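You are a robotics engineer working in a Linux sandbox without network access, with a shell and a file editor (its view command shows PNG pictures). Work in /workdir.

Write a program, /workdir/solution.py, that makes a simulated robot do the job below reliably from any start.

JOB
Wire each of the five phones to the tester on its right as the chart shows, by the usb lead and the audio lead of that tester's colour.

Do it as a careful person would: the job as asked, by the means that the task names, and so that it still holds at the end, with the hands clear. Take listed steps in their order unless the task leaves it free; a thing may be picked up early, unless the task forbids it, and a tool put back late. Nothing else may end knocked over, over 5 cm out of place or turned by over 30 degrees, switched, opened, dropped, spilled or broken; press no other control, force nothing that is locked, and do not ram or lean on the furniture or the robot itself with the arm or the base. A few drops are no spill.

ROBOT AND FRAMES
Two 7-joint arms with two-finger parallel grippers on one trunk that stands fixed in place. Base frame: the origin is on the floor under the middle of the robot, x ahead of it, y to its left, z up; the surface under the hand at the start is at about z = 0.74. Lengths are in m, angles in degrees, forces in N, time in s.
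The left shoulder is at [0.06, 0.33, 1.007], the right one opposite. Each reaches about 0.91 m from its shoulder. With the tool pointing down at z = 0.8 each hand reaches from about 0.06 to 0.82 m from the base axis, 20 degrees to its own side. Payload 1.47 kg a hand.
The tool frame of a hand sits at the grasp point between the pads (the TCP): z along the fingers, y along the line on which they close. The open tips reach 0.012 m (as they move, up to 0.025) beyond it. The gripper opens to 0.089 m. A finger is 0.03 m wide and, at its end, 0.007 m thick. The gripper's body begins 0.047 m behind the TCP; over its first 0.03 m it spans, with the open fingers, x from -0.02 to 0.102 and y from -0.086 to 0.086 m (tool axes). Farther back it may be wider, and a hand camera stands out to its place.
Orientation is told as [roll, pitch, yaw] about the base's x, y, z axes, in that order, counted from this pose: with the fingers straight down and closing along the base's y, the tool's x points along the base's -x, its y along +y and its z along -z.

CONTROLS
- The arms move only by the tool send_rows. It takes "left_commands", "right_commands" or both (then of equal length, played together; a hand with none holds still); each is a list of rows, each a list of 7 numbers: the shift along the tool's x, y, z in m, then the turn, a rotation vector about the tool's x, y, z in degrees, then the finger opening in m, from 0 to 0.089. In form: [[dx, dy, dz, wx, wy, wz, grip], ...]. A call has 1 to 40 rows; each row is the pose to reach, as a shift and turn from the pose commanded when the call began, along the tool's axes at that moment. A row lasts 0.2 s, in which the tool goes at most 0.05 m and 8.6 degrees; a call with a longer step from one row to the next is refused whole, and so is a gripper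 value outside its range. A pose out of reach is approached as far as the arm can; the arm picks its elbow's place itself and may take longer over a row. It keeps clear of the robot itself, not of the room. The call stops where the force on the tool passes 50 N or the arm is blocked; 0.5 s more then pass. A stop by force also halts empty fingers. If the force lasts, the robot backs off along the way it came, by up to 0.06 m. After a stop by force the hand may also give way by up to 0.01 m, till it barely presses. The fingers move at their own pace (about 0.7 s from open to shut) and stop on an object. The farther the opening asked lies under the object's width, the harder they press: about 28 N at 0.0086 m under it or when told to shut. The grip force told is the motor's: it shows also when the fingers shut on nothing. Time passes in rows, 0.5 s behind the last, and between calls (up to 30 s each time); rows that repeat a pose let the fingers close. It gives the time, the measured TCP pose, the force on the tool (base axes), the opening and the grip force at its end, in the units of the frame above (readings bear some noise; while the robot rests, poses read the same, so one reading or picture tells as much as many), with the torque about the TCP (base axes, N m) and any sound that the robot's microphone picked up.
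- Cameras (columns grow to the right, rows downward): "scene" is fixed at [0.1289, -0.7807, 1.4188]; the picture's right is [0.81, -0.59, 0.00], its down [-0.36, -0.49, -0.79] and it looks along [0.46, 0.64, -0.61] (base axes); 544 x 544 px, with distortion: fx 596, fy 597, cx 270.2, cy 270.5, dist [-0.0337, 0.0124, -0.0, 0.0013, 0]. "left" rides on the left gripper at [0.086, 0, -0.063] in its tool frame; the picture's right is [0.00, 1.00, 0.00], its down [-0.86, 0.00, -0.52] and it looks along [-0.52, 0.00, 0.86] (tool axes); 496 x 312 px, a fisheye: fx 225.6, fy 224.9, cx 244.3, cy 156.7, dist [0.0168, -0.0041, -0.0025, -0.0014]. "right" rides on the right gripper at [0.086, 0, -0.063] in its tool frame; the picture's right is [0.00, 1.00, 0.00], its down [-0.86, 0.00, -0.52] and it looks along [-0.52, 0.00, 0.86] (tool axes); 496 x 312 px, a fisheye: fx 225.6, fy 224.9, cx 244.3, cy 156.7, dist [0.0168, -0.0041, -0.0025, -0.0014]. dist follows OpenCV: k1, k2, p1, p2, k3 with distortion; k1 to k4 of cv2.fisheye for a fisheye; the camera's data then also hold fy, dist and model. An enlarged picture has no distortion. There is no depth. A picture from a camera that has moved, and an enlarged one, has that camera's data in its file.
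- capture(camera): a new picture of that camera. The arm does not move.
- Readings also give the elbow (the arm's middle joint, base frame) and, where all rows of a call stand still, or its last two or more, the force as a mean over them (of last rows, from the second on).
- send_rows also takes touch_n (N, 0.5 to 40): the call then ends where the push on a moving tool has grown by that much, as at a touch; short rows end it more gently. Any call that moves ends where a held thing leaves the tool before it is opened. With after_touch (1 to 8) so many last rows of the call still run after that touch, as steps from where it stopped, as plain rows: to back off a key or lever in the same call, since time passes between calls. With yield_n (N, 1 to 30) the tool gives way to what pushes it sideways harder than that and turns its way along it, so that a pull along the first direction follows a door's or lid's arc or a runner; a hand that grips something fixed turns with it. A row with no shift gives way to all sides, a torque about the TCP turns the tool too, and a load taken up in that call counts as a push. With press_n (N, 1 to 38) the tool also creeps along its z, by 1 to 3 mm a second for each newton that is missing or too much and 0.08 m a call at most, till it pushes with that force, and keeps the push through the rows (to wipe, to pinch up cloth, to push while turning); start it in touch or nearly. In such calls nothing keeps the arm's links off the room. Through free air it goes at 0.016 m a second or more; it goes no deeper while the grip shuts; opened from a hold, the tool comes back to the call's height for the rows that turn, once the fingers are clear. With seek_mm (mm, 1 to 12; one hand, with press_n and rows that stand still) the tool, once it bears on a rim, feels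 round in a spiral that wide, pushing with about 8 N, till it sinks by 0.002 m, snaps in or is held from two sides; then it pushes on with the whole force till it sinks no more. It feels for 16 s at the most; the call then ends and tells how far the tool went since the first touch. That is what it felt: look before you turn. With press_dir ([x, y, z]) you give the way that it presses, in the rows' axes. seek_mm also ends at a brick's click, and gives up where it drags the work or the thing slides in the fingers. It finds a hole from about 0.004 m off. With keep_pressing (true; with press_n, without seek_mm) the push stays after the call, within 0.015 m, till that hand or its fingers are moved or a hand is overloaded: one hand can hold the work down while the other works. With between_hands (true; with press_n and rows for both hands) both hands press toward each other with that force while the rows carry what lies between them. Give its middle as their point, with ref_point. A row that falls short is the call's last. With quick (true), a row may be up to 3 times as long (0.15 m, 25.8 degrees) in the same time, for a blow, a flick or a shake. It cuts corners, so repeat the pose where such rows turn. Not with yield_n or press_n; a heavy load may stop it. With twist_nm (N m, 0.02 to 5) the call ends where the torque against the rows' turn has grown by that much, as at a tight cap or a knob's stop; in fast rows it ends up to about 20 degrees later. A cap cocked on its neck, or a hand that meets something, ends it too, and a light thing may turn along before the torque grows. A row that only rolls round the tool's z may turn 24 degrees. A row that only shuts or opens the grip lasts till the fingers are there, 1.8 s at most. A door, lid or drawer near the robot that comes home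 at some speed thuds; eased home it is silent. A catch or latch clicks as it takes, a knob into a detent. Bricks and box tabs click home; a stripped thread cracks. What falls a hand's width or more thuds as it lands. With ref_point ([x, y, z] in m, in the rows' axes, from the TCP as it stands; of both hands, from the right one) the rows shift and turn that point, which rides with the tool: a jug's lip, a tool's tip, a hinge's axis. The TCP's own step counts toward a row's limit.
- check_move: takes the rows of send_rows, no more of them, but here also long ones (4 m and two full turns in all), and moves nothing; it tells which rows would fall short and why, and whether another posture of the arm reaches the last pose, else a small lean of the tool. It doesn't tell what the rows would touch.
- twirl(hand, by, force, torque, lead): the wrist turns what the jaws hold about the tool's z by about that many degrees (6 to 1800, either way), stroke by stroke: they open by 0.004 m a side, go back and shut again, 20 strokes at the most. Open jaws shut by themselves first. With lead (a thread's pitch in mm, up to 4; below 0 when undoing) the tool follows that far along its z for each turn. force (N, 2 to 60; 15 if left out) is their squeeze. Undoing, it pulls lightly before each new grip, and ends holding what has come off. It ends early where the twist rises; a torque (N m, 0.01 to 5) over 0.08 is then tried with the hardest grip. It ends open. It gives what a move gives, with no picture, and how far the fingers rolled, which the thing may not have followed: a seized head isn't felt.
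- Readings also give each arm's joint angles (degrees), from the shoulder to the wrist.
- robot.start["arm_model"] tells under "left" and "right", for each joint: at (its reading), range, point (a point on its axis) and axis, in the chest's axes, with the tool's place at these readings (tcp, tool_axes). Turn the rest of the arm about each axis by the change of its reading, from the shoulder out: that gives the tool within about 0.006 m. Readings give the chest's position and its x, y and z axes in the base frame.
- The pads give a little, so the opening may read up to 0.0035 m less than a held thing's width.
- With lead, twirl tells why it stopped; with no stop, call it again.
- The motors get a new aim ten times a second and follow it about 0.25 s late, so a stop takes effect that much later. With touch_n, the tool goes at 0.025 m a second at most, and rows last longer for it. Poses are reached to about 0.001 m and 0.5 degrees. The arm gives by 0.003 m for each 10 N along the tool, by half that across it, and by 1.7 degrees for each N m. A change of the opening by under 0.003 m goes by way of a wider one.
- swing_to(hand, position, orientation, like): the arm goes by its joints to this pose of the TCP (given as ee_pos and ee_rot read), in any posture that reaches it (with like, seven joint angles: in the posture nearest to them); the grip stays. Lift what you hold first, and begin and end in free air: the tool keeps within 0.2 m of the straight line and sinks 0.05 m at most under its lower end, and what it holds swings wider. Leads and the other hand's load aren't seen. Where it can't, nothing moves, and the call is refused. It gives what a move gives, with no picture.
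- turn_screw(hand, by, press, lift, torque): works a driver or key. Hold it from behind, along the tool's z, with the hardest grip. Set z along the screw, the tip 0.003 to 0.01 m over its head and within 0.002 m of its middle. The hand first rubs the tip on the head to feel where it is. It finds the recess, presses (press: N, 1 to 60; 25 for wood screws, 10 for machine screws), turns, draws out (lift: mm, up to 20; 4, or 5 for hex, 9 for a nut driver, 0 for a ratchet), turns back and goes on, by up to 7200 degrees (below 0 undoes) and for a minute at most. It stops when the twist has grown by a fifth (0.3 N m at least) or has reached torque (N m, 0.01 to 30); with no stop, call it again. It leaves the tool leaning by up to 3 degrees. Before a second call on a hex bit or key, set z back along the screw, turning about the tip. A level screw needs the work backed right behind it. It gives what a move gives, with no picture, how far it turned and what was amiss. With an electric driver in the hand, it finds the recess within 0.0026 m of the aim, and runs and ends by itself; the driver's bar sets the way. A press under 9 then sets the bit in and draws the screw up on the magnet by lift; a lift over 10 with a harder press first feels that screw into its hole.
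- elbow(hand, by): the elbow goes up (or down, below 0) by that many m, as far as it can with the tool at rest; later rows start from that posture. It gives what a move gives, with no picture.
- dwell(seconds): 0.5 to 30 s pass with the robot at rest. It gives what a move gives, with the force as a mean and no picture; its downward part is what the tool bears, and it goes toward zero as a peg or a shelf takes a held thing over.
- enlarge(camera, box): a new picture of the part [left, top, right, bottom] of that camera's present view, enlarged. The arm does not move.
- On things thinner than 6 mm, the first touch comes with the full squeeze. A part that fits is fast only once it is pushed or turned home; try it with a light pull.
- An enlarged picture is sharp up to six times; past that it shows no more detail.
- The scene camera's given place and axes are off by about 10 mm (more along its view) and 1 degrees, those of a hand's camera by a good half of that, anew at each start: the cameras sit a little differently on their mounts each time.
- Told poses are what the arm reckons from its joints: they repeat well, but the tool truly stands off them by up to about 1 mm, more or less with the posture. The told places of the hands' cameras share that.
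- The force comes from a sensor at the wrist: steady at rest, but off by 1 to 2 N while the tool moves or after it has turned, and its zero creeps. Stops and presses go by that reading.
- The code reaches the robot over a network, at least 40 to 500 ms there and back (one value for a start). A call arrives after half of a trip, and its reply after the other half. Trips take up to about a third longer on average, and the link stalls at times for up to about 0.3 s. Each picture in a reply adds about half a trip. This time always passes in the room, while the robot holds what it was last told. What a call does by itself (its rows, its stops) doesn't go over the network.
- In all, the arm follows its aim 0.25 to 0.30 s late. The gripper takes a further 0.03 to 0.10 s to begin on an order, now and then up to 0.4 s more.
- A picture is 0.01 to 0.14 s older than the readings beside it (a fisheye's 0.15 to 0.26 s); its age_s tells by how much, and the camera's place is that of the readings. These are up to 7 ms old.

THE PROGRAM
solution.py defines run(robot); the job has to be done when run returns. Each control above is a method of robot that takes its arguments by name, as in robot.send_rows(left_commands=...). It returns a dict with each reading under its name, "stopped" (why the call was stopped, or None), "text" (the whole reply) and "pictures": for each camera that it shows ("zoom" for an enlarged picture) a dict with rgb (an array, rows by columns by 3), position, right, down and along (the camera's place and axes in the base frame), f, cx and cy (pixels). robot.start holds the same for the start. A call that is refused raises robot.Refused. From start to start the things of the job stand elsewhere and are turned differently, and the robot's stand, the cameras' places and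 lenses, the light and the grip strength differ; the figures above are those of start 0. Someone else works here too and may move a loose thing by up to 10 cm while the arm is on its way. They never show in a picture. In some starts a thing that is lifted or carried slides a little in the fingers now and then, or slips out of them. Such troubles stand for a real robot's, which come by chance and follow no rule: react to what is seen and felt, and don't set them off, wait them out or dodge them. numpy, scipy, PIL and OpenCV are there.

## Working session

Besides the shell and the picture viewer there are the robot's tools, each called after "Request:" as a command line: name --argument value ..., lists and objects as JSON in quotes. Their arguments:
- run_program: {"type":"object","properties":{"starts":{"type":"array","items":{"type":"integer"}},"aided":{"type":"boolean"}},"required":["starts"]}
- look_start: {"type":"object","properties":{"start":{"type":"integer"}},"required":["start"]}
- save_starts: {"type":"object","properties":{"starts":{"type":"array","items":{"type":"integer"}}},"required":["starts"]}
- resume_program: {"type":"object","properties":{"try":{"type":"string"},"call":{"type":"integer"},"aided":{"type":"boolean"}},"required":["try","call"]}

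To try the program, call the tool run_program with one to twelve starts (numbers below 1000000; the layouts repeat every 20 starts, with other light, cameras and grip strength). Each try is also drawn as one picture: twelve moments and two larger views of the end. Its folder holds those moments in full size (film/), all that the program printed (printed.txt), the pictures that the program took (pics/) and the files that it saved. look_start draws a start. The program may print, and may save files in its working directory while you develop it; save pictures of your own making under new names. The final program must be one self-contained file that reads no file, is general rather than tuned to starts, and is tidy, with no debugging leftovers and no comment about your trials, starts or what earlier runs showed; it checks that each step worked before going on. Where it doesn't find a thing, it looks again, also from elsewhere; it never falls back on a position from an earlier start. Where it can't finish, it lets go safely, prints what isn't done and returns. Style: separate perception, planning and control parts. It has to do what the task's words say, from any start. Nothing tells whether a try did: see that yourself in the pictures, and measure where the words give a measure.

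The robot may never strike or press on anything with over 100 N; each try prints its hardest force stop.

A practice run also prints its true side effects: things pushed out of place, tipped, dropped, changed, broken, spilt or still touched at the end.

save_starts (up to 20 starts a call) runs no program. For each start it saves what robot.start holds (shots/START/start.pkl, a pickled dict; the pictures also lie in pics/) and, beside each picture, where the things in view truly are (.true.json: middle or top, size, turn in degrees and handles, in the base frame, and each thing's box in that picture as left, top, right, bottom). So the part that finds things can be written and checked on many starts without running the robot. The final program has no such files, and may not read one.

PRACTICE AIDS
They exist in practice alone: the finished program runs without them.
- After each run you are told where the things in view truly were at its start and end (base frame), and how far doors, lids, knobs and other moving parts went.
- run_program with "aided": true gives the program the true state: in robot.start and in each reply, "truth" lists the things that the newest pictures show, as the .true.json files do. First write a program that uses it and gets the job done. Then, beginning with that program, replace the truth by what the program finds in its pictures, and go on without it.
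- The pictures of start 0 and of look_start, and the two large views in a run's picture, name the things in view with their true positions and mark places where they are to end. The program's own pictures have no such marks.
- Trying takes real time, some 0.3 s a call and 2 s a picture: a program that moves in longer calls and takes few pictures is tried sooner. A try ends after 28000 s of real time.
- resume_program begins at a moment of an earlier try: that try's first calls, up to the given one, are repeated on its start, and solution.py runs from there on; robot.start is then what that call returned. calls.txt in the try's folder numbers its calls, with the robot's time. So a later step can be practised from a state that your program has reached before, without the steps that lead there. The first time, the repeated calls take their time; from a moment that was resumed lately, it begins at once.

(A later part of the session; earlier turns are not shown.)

Request:
run_program --starts '[192,193,194,195,196,197,198,199,200,201]'

```text
start 192: the program ran to its end; ended at 1401 s after 713 calls; force stops 0; side effects: none; picture: runs/037_start192/film.png
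truly, at the start (base frame, m): red charging lead middle [0.534, 0.235, 0.745]; red small usb plug middle [0.633, 0.234, 0.744], turned -104.0 degrees; red wide usb plug middle [0.623, 0.193, 0.744], turned -104.0 degrees; red audio lead middle [0.46, 0.241, 0.742]; red audio plug middle [0.545, 0.3, 0.744], turned -67.0 degrees; red audio plug middle [0.56, 0.264, 0.744], turned -67.0 degrees; yellow charging lead middle [0.504, 0.317, 0.743]; yellow small usb plug middle [0.574, 0.389, 0.744], turned -57.0 degrees; yellow wide usb plug middle [0.596, 0.353, 0.744], turned -58.0 degrees; yellow audio lead middle [0.554, 0.03, 0.742]; yellow audio plug middle [0.651, 0.064, 0.744], turned -83.0 degrees; yellow audio plug middle [0.657, 0.023, 0.744], turned -83.0 degrees; green charging lead middle [0.541, -0.12, 0.742]; green small usb plug middle [0.638, -0.097, 0.744], turned -88.0 degrees; green wide usb plug middle [0.64, -0.139, 0.744], turned -88.0 degrees; green audio lead middle [0.503, 0.163, 0.742]
truly, at the end (base frame, m): red charging lead middle [0.594, 0.325, 0.762]; red small usb plug middle [0.689, 0.356, 0.776], turned -90.0 degrees; red wide usb plug middle [0.689, 0.297, 0.776], turned -90.0 degrees; red audio lead middle [0.597, 0.325, 0.758]; red audio plug middle [0.693, 0.382, 0.776], turned -90.0 degrees; red audio plug middle [0.693, 0.265, 0.776], turned -90.0 degrees; yellow charging lead middle [0.594, 0.17, 0.758]; yellow small usb plug middle [0.689, 0.198, 0.776], turned -90.0 degrees; yellow wide usb plug middle [0.689, 0.139, 0.776], turned -90.0 degrees; yellow audio lead middle [0.607, 0.162, 0.763]; yellow audio plug middle [0.693, 0.107, 0.776], turned -90.0 degrees; yellow audio plug middle [0.693, 0.224, 0.776], turned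 -90.0 degrees; green charging lead middle [0.593, 0.012, 0.76]; green small usb plug middle [0.689, 0.04, 0.776], turned -90.0 degrees; green wide usb plug middle [0.689, -0.019, 0.776], turned -90.0 degrees; green audio lead middle [0.596, 0.008, 0.759]
All plugs are seated.

start 193: the program ran to its end; ended at 1278 s after 639 calls; force stops 0; side effects: none; picture: runs/037_start193/film.png
truly, at the start (base frame, m): red charging lead middle [0.505, 0.273, 0.742]; red small usb plug middle [0.605, 0.285, 0.744], turned -95.0 degrees; red wide usb plug middle [0.601, 0.243, 0.744], turned -95.0 degrees; red audio lead middle [0.526, 0.342, 0.742]; red audio plug middle [0.628, 0.356, 0.744], turned -94.0 degrees; red audio plug middle [0.625, 0.314, 0.744], turned -94.0 degrees; yellow charging lead middle [0.533, 0.43, 0.742]; yellow small usb plug middle [0.633, 0.434, 0.744], turned -100.0 degrees; yellow wide usb plug middle [0.625, 0.393, 0.744], turned -100.0 degrees; yellow audio lead middle [0.498, 0.106, 0.742]; yellow audio plug middle [0.601, 0.117, 0.744], turned -96.0 degrees; yellow audio plug middle [0.597, 0.075, 0.744], turned -96.0 degrees; green charging lead middle [0.536, -0.042, 0.743]; green small usb plug middle [0.638, -0.052, 0.744], turned -102.0 degrees; green wide usb plug middle [0.622, -0.087, 0.744], turned -106.0 degrees; green audio lead middle [0.477, 0.165, 0.742]
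truly, at the end (base frame, m): red charging lead middle [0.594, 0.379, 0.76]; red small usb plug middle [0.689, 0.406, 0.776], turned -90.0 degrees; red wide usb plug middle [0.689, 0.347, 0.776], turned -90.0 degrees; red audio lead middle [0.597, 0.375, 0.758]; red audio plug middle [0.693, 0.432, 0.776], turned -90.0 degrees; red audio plug middle [0.693, 0.315, 0.776], turned -90.0 degrees; yellow charging lead middle [0.594, 0.221, 0.76]; yellow small usb plug middle [0.689, 0.248, 0.776], turned -90.0 degrees; yellow wide usb plug middle [0.689, 0.189, 0.776], turned -90.0 degrees; yellow audio lead middle [0.597, 0.214, 0.759]; yellow audio plug middle [0.693, 0.274, 0.776], turned -90.0 degrees; yellow audio plug middle [0.693, 0.157, 0.776], turned -90.0 degrees; green charging lead middle [0.593, 0.062, 0.759]; green small usb plug middle [0.689, 0.09, 0.776], turned -90.0 degrees; green wide usb plug middle [0.689, 0.031, 0.776], turned -90.0 degrees; green audio lead middle [0.596, 0.058, 0.762]
All plugs are seated.

start 194: the program ran to its end; ended at 1192 s after 589 calls; force stops 0; side effects: none; picture: runs/037_start194/film.png
truly, at the start (base frame, m): red charging lead middle [0.431, 0.058, 0.742]; red small usb plug middle [0.53, 0.073, 0.744], turned -94.0 degrees; red wide usb plug middle [0.527, 0.031, 0.744], turned -94.0 degrees; red audio lead middle [0.497, 0.106, 0.742]; red audio plug middle [0.592, 0.138, 0.744], turned -75.0 degrees; red audio plug middle [0.603, 0.097, 0.744], turned -75.0 degrees; yellow charging lead middle [0.483, 0.233, 0.742]; yellow small usb plug middle [0.582, 0.247, 0.744], turned -94.0 degrees; yellow wide usb plug middle [0.579, 0.205, 0.744], turned -94.0 degrees; yellow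 audio lead middle [0.513, -0.121, 0.742]; yellow audio plug middle [0.611, -0.087, 0.744], turned -82.0 degrees; yellow audio plug middle [0.614, -0.129, 0.744], turned -84.0 degrees; green charging lead middle [0.515, -0.253, 0.742]; green small usb plug middle [0.614, -0.24, 0.744], turned -94.0 degrees; green wide usb plug middle [0.611, -0.282, 0.744], turned -94.0 degrees; green audio lead middle [0.521, 0.001, 0.742]
truly, at the end (base frame, m): red charging lead middle [0.544, 0.177, 0.76]; red small usb plug middle [0.639, 0.206, 0.776], turned -90.0 degrees; red wide usb plug middle [0.639, 0.147, 0.776], turned -90.0 degrees; red audio lead middle [0.547, 0.181, 0.759]; red audio plug middle [0.643, 0.232, 0.776], turned -91.0 degrees; red audio plug middle [0.643, 0.115, 0.776], turned -90.0 degrees; yellow charging lead middle [0.543, 0.02, 0.76]; yellow small usb plug middle [0.639, 0.048, 0.776], turned -90.0 degrees; yellow wide usb plug middle [0.639, -0.011, 0.776], turned -90.0 degrees; yellow audio lead middle [0.547, 0.016, 0.758]; yellow audio plug middle [0.643, 0.074, 0.776], turned -90.0 degrees; yellow audio plug middle [0.643, -0.043, 0.776], turned -90.0 degrees; green charging lead middle [0.544, -0.138, 0.76]; green small usb plug middle [0.639, -0.11, 0.776], turned -90.0 degrees; green wide usb plug middle [0.639, -0.169, 0.777], turned -90.0 degrees; green audio lead middle [0.562, -0.174, 0.759]
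All plugs are seated.

start 195: the program ran to its end; ended at 1227 s after 591 calls; force stops 0; side effects: none; picture: runs/037_start195/film.png
truly, at the start (base frame, m): red charging lead middle [0.473, 0.14, 0.742]; red small usb plug middle [0.567, 0.174, 0.744], turned -83.0 degrees; red wide usb plug middle [0.572, 0.132, 0.744], turned -83.0 degrees; red audio lead middle [0.447, 0.254, 0.742]; red audio plug middle [0.548, 0.275, 0.744], turned -90.0 degrees; red audio plug middle [0.548, 0.233, 0.744], turned -90.0 degrees; yellow charging lead middle [0.446, 0.315, 0.742]; yellow small usb plug middle [0.54, 0.35, 0.744], turned -81.0 degrees; yellow wide usb plug middle [0.546, 0.308, 0.744], turned -81.0 degrees; yellow audio lead middle [0.456, 0.043, 0.744]; yellow audio plug middle [0.556, 0.014, 0.744], turned -115.0 degrees; yellow audio plug middle [0.534, -0.022, 0.744], turned -115.0 degrees; green charging lead middle [0.486, -0.154, 0.742]; green small usb plug middle [0.586, -0.143, 0.744], turned -95.0 degrees; green wide usb plug middle [0.582, -0.184, 0.744], turned -95.0 degrees; green audio lead middle [0.454, 0.081, 0.742]
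truly, at the end (base frame, m): red charging lead middle [0.544, 0.277, 0.761]; red small usb plug middle [0.639, 0.306, 0.776], turned -90.0 degrees; red wide usb plug middle [0.639, 0.247, 0.776], turned -90.0 degrees; red audio lead middle [0.546, 0.274, 0.759]; red audio plug middle [0.643, 0.332, 0.776], turned -91.0 degrees; red audio plug middle [0.643, 0.215, 0.776], turned -90.0 degrees; yellow charging lead middle [0.543, 0.118, 0.761]; yellow small usb plug middle [0.639, 0.148, 0.776], turned -90.0 degrees; yellow wide usb plug middle [0.639, 0.089, 0.776], turned -90.0 degrees; yellow audio lead middle [0.546, 0.116, 0.759]; yellow audio plug middle [0.643, 0.174, 0.776], turned -90.0 degrees; yellow audio plug middle [0.643, 0.057, 0.776], turned -90.0 degrees; green charging lead middle [0.544, -0.041, 0.759]; green small usb plug middle [0.639, -0.009, 0.776], turned -90.0 degrees; green wide usb plug middle [0.638, -0.069, 0.776], turned -90.0 degrees; green audio lead middle [0.547, -0.04, 0.758]
All plugs are seated.

start 196: the program ran to its end; ended at 1349 s after 608 calls; force stops 0; side effects: none; picture: runs/037_start196/film.png
truly, at the start (base frame, m): red charging lead middle [0.396, 0.128, 0.742]; red small usb plug middle [0.496, 0.129, 0.744], turned -102.0 degrees; red wide usb plug middle [0.487, 0.088, 0.744], turned -102.0 degrees; red audio lead middle [0.347, 0.245, 0.742]; red audio plug middle [0.443, 0.208, 0.744], turned -123.0 degrees; red audio plug middle [0.421, 0.173, 0.744], turned -123.0 degrees; yellow charging lead middle [0.371, 0.316, 0.742]; yellow small usb plug middle [0.469, 0.3, 0.744], turned -111.0 degrees; yellow wide usb plug middle [0.454, 0.261, 0.744], turned -111.0 degrees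; yellow audio lead middle [0.343, -0.017, 0.743]; yellow audio plug middle [0.446, -0.032, 0.744], turned -109.0 degrees; yellow audio plug middle [0.431, -0.07, 0.744], turned -110.0 degrees; green charging lead middle [0.365, -0.196, 0.743]; green small usb plug middle [0.463, -0.204, 0.744], turned -104.0 degrees; green wide usb plug middle [0.455, -0.241, 0.744], turned -108.0 degrees; green audio lead middle [0.369, 0.018, 0.742]
truly, at the end (base frame, m): red charging lead middle [0.443, 0.225, 0.76]; red small usb plug middle [0.539, 0.256, 0.776], turned -90.0 degrees; red wide usb plug middle [0.539, 0.197, 0.776], turned -90.0 degrees; red audio lead middle [0.446, 0.223, 0.759]; red audio plug middle [0.543, 0.282, 0.776], turned -90.0 degrees; red audio plug middle [0.543, 0.165, 0.776], turned -90.0 degrees; yellow charging lead middle [0.444, 0.062, 0.759]; yellow small usb plug middle [0.539, 0.098, 0.776], turned -90.0 degrees; yellow wide usb plug middle [0.539, 0.039, 0.776], turned -90.0 degrees; yellow audio lead middle [0.447, 0.065, 0.759]; yellow audio plug middle [0.543, 0.124, 0.776], turned -90.0 degrees; yellow audio plug middle [0.543, 0.007, 0.776], turned -90.0 degrees; green charging lead middle [0.444, -0.092, 0.759]; green small usb plug middle [0.539, -0.06, 0.776], turned -90.0 degrees; green wide usb plug middle [0.539, -0.119, 0.776], turned -90.0 degrees; green audio lead middle [0.447, -0.094, 0.758]
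All plugs are seated.

start 197: the program ran to its end; ended at 1242 s after 536 calls; force stops 0; side effects: none; picture: runs/037_start197/film.png
truly, at the start (base frame, m): red charging lead middle [0.381, 0.21, 0.742]; red small usb plug middle [0.478, 0.184, 0.744], turned -117.0 degrees; red wide usb plug middle [0.458, 0.146, 0.744], turned -117.0 degrees; red audio lead middle [0.447, 0.216, 0.745]; red audio plug middle [0.549, 0.222, 0.744], turned -99.0 degrees; red audio plug middle [0.542, 0.18, 0.744], turned -99.0 degrees; yellow charging lead middle [0.393, 0.304, 0.742]; yellow small usb plug middle [0.484, 0.346, 0.744], turned -78.0 degrees; yellow wide usb plug middle [0.493, 0.304, 0.744], turned -78.0 degrees; yellow audio lead middle [0.416, -0.033, 0.742]; yellow audio plug middle [0.507, 0.016, 0.744], turned -73.0 degrees; yellow audio plug middle [0.519, -0.024, 0.744], turned -73.0 degrees; green charging lead middle [0.371, -0.154, 0.742]; green small usb plug middle [0.47, -0.144, 0.744], turned -96.0 degrees; green wide usb plug middle [0.465, -0.186, 0.744], turned -96.0 degrees; green audio lead middle [0.448, 0.106, 0.742]
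truly, at the end (base frame, m): red charging lead middle [0.494, 0.276, 0.76]; red small usb plug middle [0.589, 0.306, 0.776], turned -90.0 degrees; red wide usb plug middle [0.589, 0.247, 0.776], turned -90.0 degrees; red audio lead middle [0.497, 0.27, 0.76]; red audio plug middle [0.593, 0.332, 0.776], turned -90.0 degrees; red audio plug middle [0.593, 0.215, 0.776], turned -90.0 degrees; yellow charging lead middle [0.494, 0.118, 0.759]; yellow small usb plug middle [0.589, 0.148, 0.776], turned -90.0 degrees; yellow wide usb plug middle [0.589, 0.089, 0.776], turned -90.0 degrees; yellow audio lead middle [0.496, 0.117, 0.761]; yellow audio plug middle [0.593, 0.174, 0.776], turned -90.0 degrees; yellow audio plug middle [0.593, 0.057, 0.776], turned -90.0 degrees; green charging lead middle [0.493, -0.038, 0.76]; green small usb plug middle [0.589, -0.01, 0.776], turned -90.0 degrees; green wide usb plug middle [0.589, -0.068, 0.776], turned -90.0 degrees; green audio lead middle [0.498, -0.055, 0.759]
All plugs are seated.

start 198: the program ran to its end; ended at 1423 s after 707 calls; force stops 0; side effects: none; picture: runs/037_start198/film.png
truly, at the start (base frame, m): red charging lead middle [0.402, 0.2, 0.742]; red small usb plug middle [0.501, 0.185, 0.744], turned -111.0 degrees; red wide usb plug middle [0.486, 0.146, 0.744], turned -111.0 degrees; red audio lead middle [0.452, 0.311, 0.745]; red audio plug middle [0.551, 0.287, 0.744], turned -115.0 degrees; red audio plug middle [0.533, 0.249, 0.744], turned -115.0 degrees; yellow charging lead middle [0.373, 0.336, 0.742]; yellow small usb plug middle [0.473, 0.333, 0.744], turned -103.0 degrees; yellow wide usb plug middle [0.463, 0.292, 0.744], turned -103.0 degrees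; yellow audio lead middle [0.422, 0.01, 0.742]; yellow audio plug middle [0.525, 0.007, 0.744], turned -104.0 degrees; yellow audio plug middle [0.515, -0.034, 0.744], turned -104.0 degrees; green charging lead middle [0.374, -0.147, 0.742]; green small usb plug middle [0.474, -0.143, 0.744], turned -100.0 degrees; green wide usb plug middle [0.467, -0.185, 0.744], turned -100.0 degrees; green audio lead middle [0.412, 0.072, 0.742]
truly, at the end (base frame, m): red charging lead middle [0.493, 0.277, 0.761]; red small usb plug middle [0.589, 0.306, 0.776], turned -90.0 degrees; red wide usb plug middle [0.589, 0.247, 0.776], turned -90.0 degrees; red audio lead middle [0.496, 0.273, 0.76]; red audio plug middle [0.593, 0.332, 0.776], turned -90.0 degrees; red audio plug middle [0.593, 0.215, 0.776], turned -90.0 degrees; yellow charging lead middle [0.494, 0.119, 0.758]; yellow small usb plug middle [0.589, 0.148, 0.776], turned -90.0 degrees; yellow wide usb plug middle [0.589, 0.089, 0.776], turned -90.0 degrees; yellow audio lead middle [0.496, 0.115, 0.761]; yellow audio plug middle [0.593, 0.174, 0.776], turned -90.0 degrees; yellow audio plug middle [0.593, 0.057, 0.776], turned -90.0 degrees; green charging lead middle [0.493, -0.037, 0.758]; green small usb plug middle [0.589, -0.01, 0.776], turned -90.0 degrees; green wide usb plug middle [0.588, -0.069, 0.776], turned -90.0 degrees; green audio lead middle [0.496, -0.038, 0.759]
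All plugs are seated.

start 199: the program ran to its end; ended at 1332 s after 568 calls; force stops 0; side effects: none; picture: runs/037_start199/film.png
truly, at the start (base frame, m): red charging lead middle [0.559, 0.168, 0.742]; red small usb plug middle [0.659, 0.175, 0.744], turned -98.0 degrees; red wide usb plug middle [0.652, 0.134, 0.744], turned -98.0 degrees; red audio lead middle [0.57, 0.265, 0.742]; red audio plug middle [0.656, 0.325, 0.744], turned -90.0 degrees; red audio plug middle [0.656, 0.283, 0.744], turned -90.0 degrees; yellow charging lead middle [0.461, 0.287, 0.742]; yellow small usb plug middle [0.553, 0.325, 0.744], turned -79.0 degrees; yellow wide usb plug middle [0.56, 0.284, 0.744], turned -79.0 degrees; yellow audio lead middle [0.55, -0.038, 0.742]; yellow audio plug middle [0.648, -0.005, 0.744], turned -83.0 degrees; yellow audio plug middle [0.653, -0.046, 0.744], turned -83.0 degrees; green charging lead middle [0.467, -0.135, 0.742]; green small usb plug middle [0.567, -0.131, 0.744], turned -100.0 degrees; green wide usb plug middle [0.559, -0.173, 0.744], turned -100.0 degrees; green audio lead middle [0.542, 0.061, 0.742]
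truly, at the end (base frame, m): red charging lead middle [0.594, 0.277, 0.759]; red small usb plug middle [0.689, 0.306, 0.776], turned -90.0 degrees; red wide usb plug middle [0.689, 0.247, 0.776], turned -90.0 degrees; red audio lead middle [0.603, 0.254, 0.76]; red audio plug middle [0.693, 0.332, 0.776], turned -91.0 degrees; red audio plug middle [0.693, 0.215, 0.776], turned -90.0 degrees; yellow charging lead middle [0.594, 0.12, 0.758]; yellow small usb plug middle [0.689, 0.148, 0.776], turned -90.0 degrees; yellow wide usb plug middle [0.689, 0.089, 0.776], turned -90.0 degrees; yellow audio lead middle [0.596, 0.114, 0.761]; yellow audio plug middle [0.693, 0.174, 0.776], turned -90.0 degrees; yellow audio plug middle [0.693, 0.057, 0.776], turned -90.0 degrees; green charging lead middle [0.594, -0.041, 0.76]; green small usb plug middle [0.689, -0.009, 0.776], turned -90.0 degrees; green wide usb plug middle [0.689, -0.068, 0.776], turned -90.0 degrees; green audio lead middle [0.597, -0.043, 0.758]
All plugs are seated.

start 200: the program ran to its end; ended at 1391 s after 648 calls; force stops 0; side effects: none; picture: runs/037_start200/film.png
truly, at the start (base frame, m): red charging lead middle [0.37, 0.101, 0.743]; red small usb plug middle [0.468, 0.123, 0.744], turned -90.0 degrees; red wide usb plug middle [0.468, 0.081, 0.744], turned -90.0 degrees; red audio lead middle [0.34, 0.16, 0.742]; red audio plug middle [0.433, 0.205, 0.744], turned -76.0 degrees; red audio plug middle [0.443, 0.164, 0.744], turned -76.0 degrees; yellow charging lead middle [0.398, 0.369, 0.742]; yellow small usb plug middle [0.495, 0.345, 0.744], turned -116.0 degrees; yellow wide usb plug middle [0.477, 0.307, 0.744], turned -116.0 degrees; yellow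 audio lead middle [0.387, 0.027, 0.742]; yellow audio plug middle [0.489, 0.011, 0.744], turned -110.0 degrees; yellow audio plug middle [0.474, -0.029, 0.744], turned -109.0 degrees; green charging lead middle [0.405, -0.165, 0.742]; green small usb plug middle [0.504, -0.15, 0.744], turned -93.0 degrees; green wide usb plug middle [0.501, -0.192, 0.744], turned -93.0 degrees; green audio lead middle [0.44, 0.123, 0.742]
truly, at the end (base frame, m): red charging lead middle [0.494, 0.279, 0.76]; red small usb plug middle [0.589, 0.306, 0.776], turned -90.0 degrees; red wide usb plug middle [0.589, 0.247, 0.776], turned -90.0 degrees; red audio lead middle [0.497, 0.274, 0.758]; red audio plug middle [0.593, 0.332, 0.776], turned -91.0 degrees; red audio plug middle [0.593, 0.215, 0.776], turned -90.0 degrees; yellow charging lead middle [0.556, 0.069, 0.757]; yellow small usb plug middle [0.589, 0.148, 0.776], turned -90.0 degrees; yellow wide usb plug middle [0.589, 0.089, 0.776], turned -90.0 degrees; yellow audio lead middle [0.497, 0.117, 0.757]; yellow audio plug middle [0.593, 0.174, 0.776], turned -90.0 degrees; yellow audio plug middle [0.593, 0.057, 0.776], turned -90.0 degrees; green charging lead middle [0.494, -0.038, 0.759]; green small usb plug middle [0.589, -0.009, 0.776], turned -90.0 degrees; green wide usb plug middle [0.589, -0.069, 0.776], turned -90.0 degrees; green audio lead middle [0.496, -0.043, 0.761]
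All plugs are seated.

start 201: the program ran to its end; ended at 1434 s after 710 calls; force stops 0; side effects: none; picture: runs/037_start201/film.png
truly, at the start (base frame, m): red charging lead middle [0.445, 0.115, 0.742]; red small usb plug middle [0.53, 0.173, 0.744], turned -66.0 degrees; red wide usb plug middle [0.54, 0.134, 0.745], turned -64.0 degrees; red audio lead middle [0.499, 0.301, 0.742]; red audio plug middle [0.598, 0.27, 0.744], turned -119.0 degrees; red audio plug middle [0.577, 0.233, 0.744], turned -119.0 degrees; yellow charging lead middle [0.397, 0.339, 0.742]; yellow small usb plug middle [0.495, 0.353, 0.744], turned -94.0 degrees; yellow wide usb plug middle [0.493, 0.311, 0.745], turned -94.0 degrees; yellow audio lead middle [0.493, -0.007, 0.742]; yellow audio plug middle [0.59, 0.027, 0.744], turned -82.0 degrees; yellow audio plug middle [0.595, -0.014, 0.744], turned -82.0 degrees; green charging lead middle [0.479, -0.193, 0.742]; green small usb plug middle [0.568, -0.148, 0.744], turned -75.0 degrees; green wide usb plug middle [0.579, -0.188, 0.744], turned -75.0 degrees; green audio lead middle [0.513, 0.087, 0.743]
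truly, at the end (base frame, m): red charging lead middle [0.544, 0.273, 0.76]; red small usb plug middle [0.639, 0.306, 0.776], turned -90.0 degrees; red wide usb plug middle [0.639, 0.247, 0.776], turned -90.0 degrees; red audio lead middle [0.547, 0.274, 0.757]; red audio plug middle [0.643, 0.332, 0.776], turned -90.0 degrees; red audio plug middle [0.643, 0.215, 0.776], turned -90.0 degrees; yellow charging lead middle [0.546, 0.124, 0.757]; yellow small usb plug middle [0.639, 0.148, 0.776], turned -90.0 degrees; yellow wide usb plug middle [0.639, 0.089, 0.776], turned -90.0 degrees; yellow audio lead middle [0.546, 0.119, 0.76]; yellow audio plug middle [0.643, 0.174, 0.776], turned -90.0 degrees; yellow audio plug middle [0.643, 0.057, 0.776], turned -90.0 degrees; green charging lead middle [0.544, -0.04, 0.758]; green small usb plug middle [0.639, -0.009, 0.776], turned -90.0 degrees; green wide usb plug middle [0.639, -0.069, 0.776], turned -90.0 degrees; green audio lead middle [0.546, -0.043, 0.763]
All plugs are seated.
```

```bash
cd /workdir; cp solution.py tmp/final_037.py; cmp solution.py tmp/clean_v13.py && echo same; cat dev/last_pics.py; python3 dev/last_pics.py 037_start192:0.700:0.008 037_start193:0.700:0.058 037_start194:0.650:-0.142 037_start195:0.650:-0.042 037_start196:0.550:-0.092; cp tmp/a.png tmp/a1.png; python3 dev/last_pics.py 037_start197:0.600:-0.042 037_start198:0.600:-0.042 037_start199:0.700:-0.042 037_start200:0.600:-0.042 037_start201:0.650:-0.042; cp tmp/a.png tmp/a2.png
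```

```text
same
# last close picture of each station, from a clean run's pics; args run:face_x:centre_y
import sys,glob,json; sys.path.insert(0,'dev')
from ld import *
def view_of(f,frame):
    d=json.load(open(f)); d={k:np.array(v) if isinstance(v,list) else v for k,v in d.items()}; d['rgb']=cv2.imread(f[:-4]+'png')[:,:,::-1]
    return View(d,frame,np.zeros(6))
def files(run): return sorted(glob.glob(f'runs/{run}/pics/*zoom.json'),key=lambda f:int(f.split('/')[-1].split('_')[0]))
def top(v,left,u0=0.012,u1=-0.05,hw=0.078,cell=0.0004,z=SOCKET_HEIGHT):
    A,L=np.meshgrid(np.arange(u0,u1,-cell),left+np.arange(hw,-hw,-cell),indexing='ij')
    px=v.project(np.stack([A,L,0*A+z],-1).reshape(-1,3)).reshape(*A.shape,2).astype(np.float32)
    return cv2.remap(np.ascontiguousarray(v.rgb[:,:,::-1]),px[...,0],px[...,1],cv2.INTER_LINEAR)
if __name__=='__main__':
    rows=[]
    for a in sys.argv[1:]:
        run,x,y=a.split(':'); frame=Frame(np.array([float(x),float(y),0.74])); last={}
        for f in files(run)[-60:]:
            v=view_of(f,frame)
            if 0.19<v.position[2]<0.24 and v.position[0]>-0.16:
                i=int(round(2-v.position[1]/STATION_PITCH))
                if 0<=i<5 and abs(v.position[1]-(2-i)*STATION_PITCH)<0.035: last[i]=v,f.split('/')[-1][:-10]
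        row=[]
        for i in range(5):
            im=top(last[i][0],(2-i)*STATION_PITCH); cv2.putText(im,run[9:]+' #'+last[i][1],(130,im.shape[0]-4),0,0.45,(255,0,255),1); row.append(im[:155,:390])
        rows.append(np.hstack(row))
    cv2.imwrite('tmp/a.png',np.vstack(rows))
```

View /workdir/tmp/a1.png

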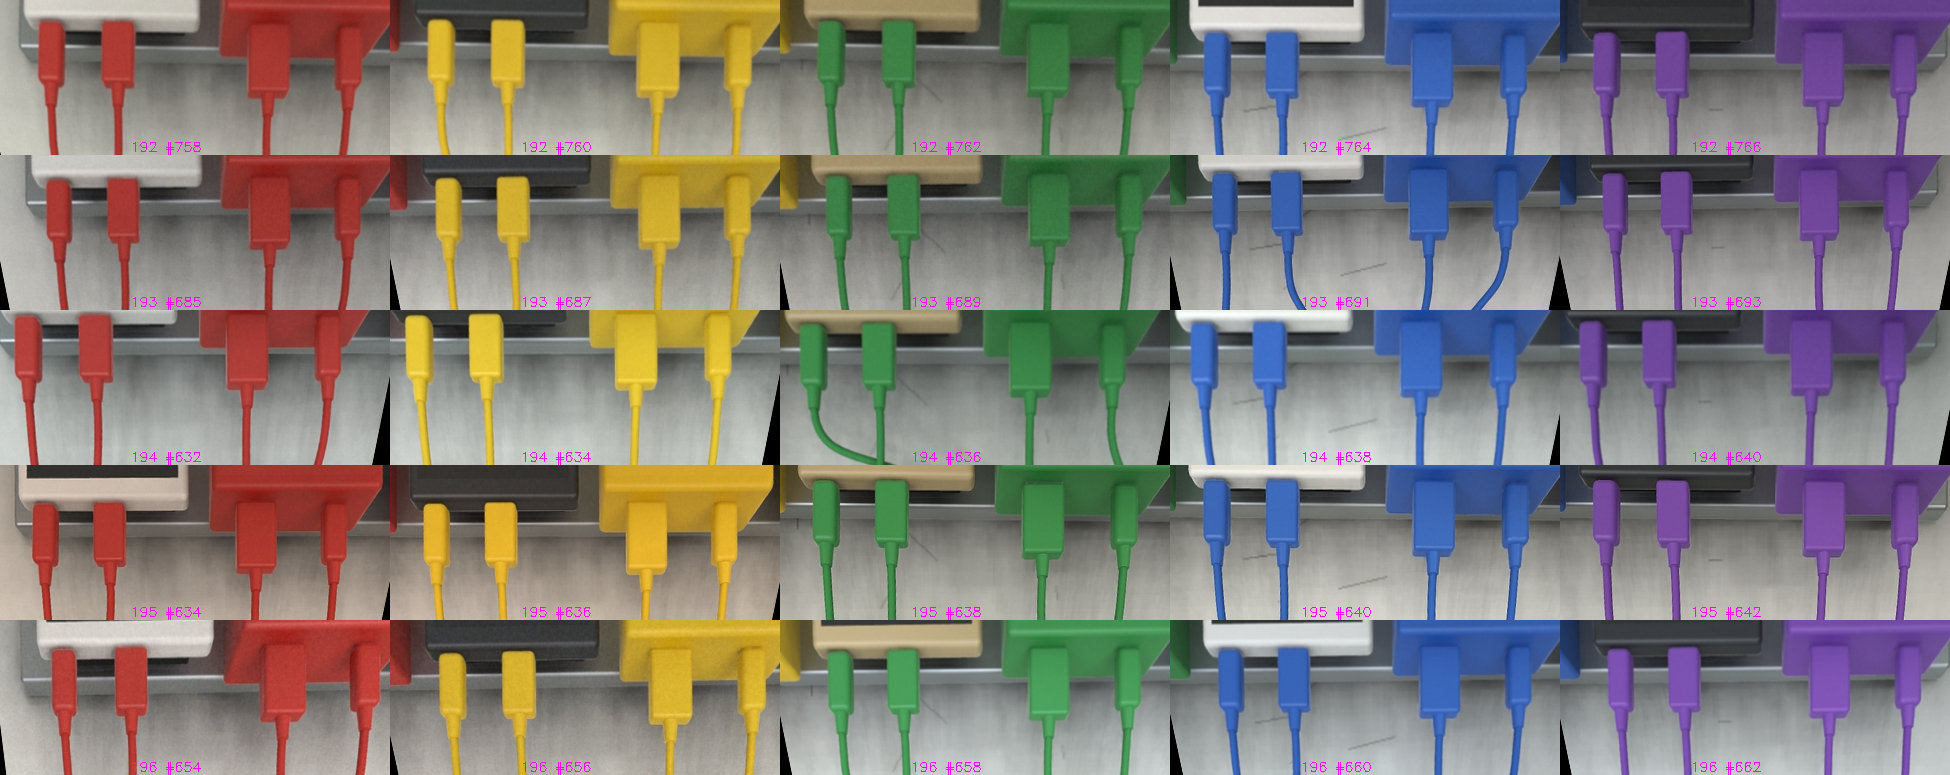

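View /workdir/tmp/a2.png

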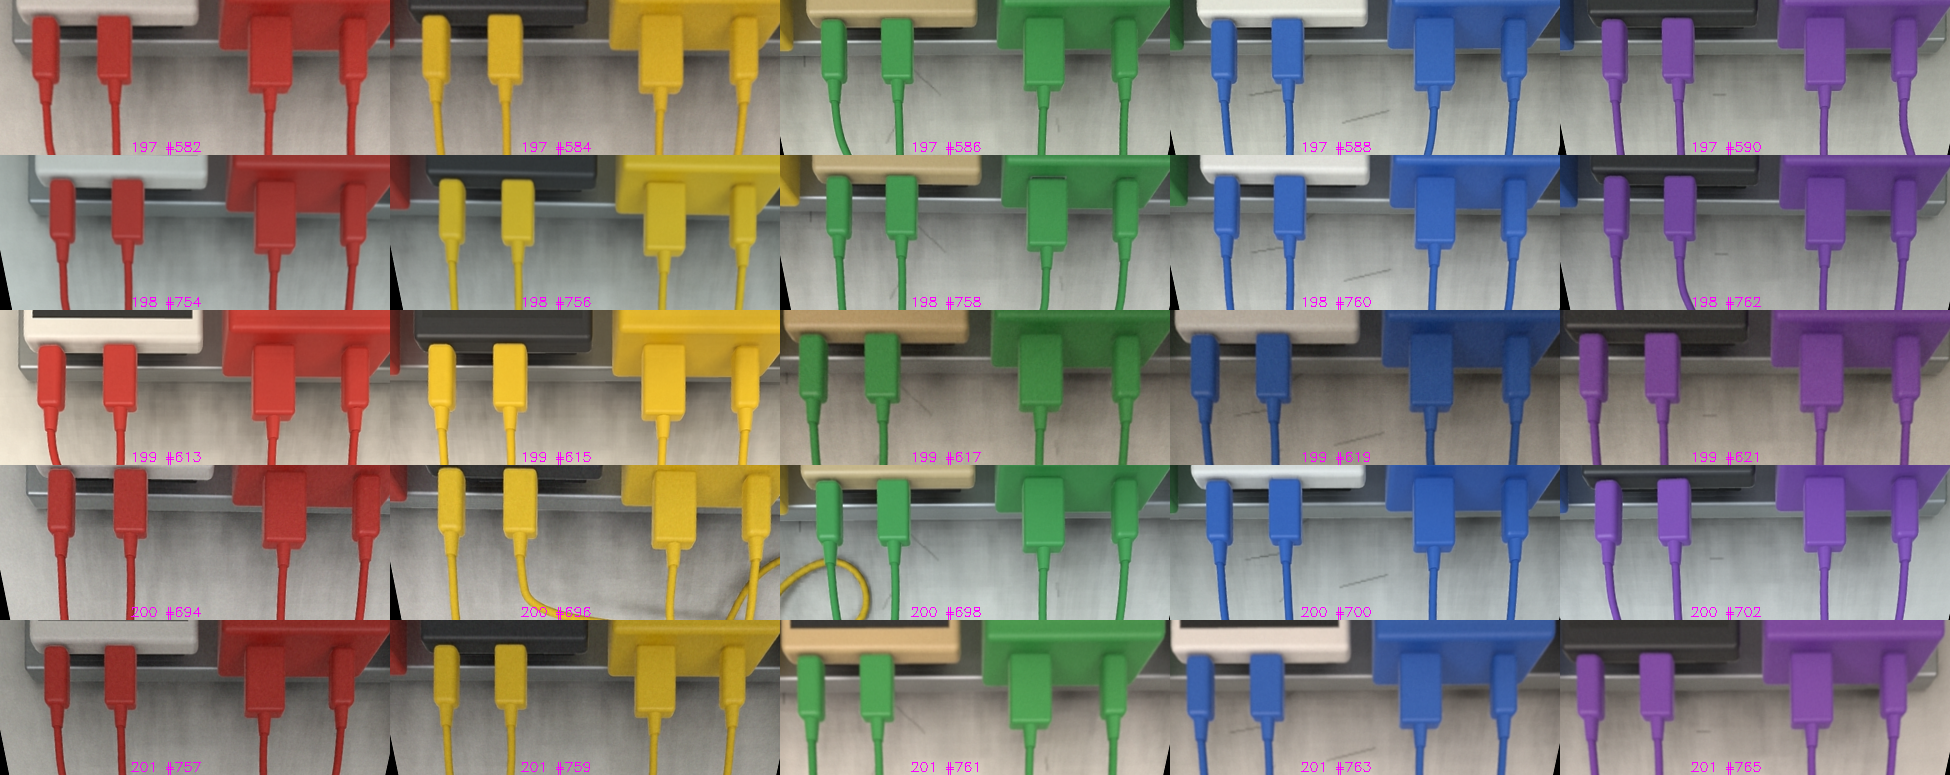

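```bash
cd /workdir; python3 - <<'EOF'
import cv2,numpy as np,glob
ims=[cv2.imread(f) for f in ['runs/037_start198/pics/758_zoom.png','runs/037_start195/pics/638_zoom.png','runs/037_start197/pics/586_zoom.png']]
ims=[cv2.resize(i,(900,int(900*i.shape[0]/i.shape[1])),interpolation=cv2.INTER_CUBIC) for i in ims]
cv2.imwrite('tmp/a.png',np.vstack(ims)); print([i.shape for i in ims])
EOF
for s in 192 193 194 195 196 197 198 199 200 201; do echo -n "$s: "; cat runs/037_start$s/printed.txt | tr '\n' ' '; echo; done; grep -n -i -E "start|trial|tried|debug|TODO" solution.py | grep -E "#|\"\"\"" | head
```

```text
[(900, 900, 3), (900, 900, 3), (900, 900, 3)]
192: All plugs are seated. 
193: All plugs are seated. 
194: All plugs are seated. 
195: All plugs are seated. 
196: All plugs are seated. 
197: All plugs are seated. 
198: All plugs are seated. 
199: All plugs are seated. 
200: All plugs are seated. 
201: All plugs are seated. 
521:    """Follows a cable from a start by a beam search. For each plug of ends that a cable of the right
991:    """Yields (cost, index, grasp) for grasps at points of a cable's path; their yaws point to its start."""
1085:    """What has been tried with one lead."""
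1101:    """What is done and what was tried."""
```

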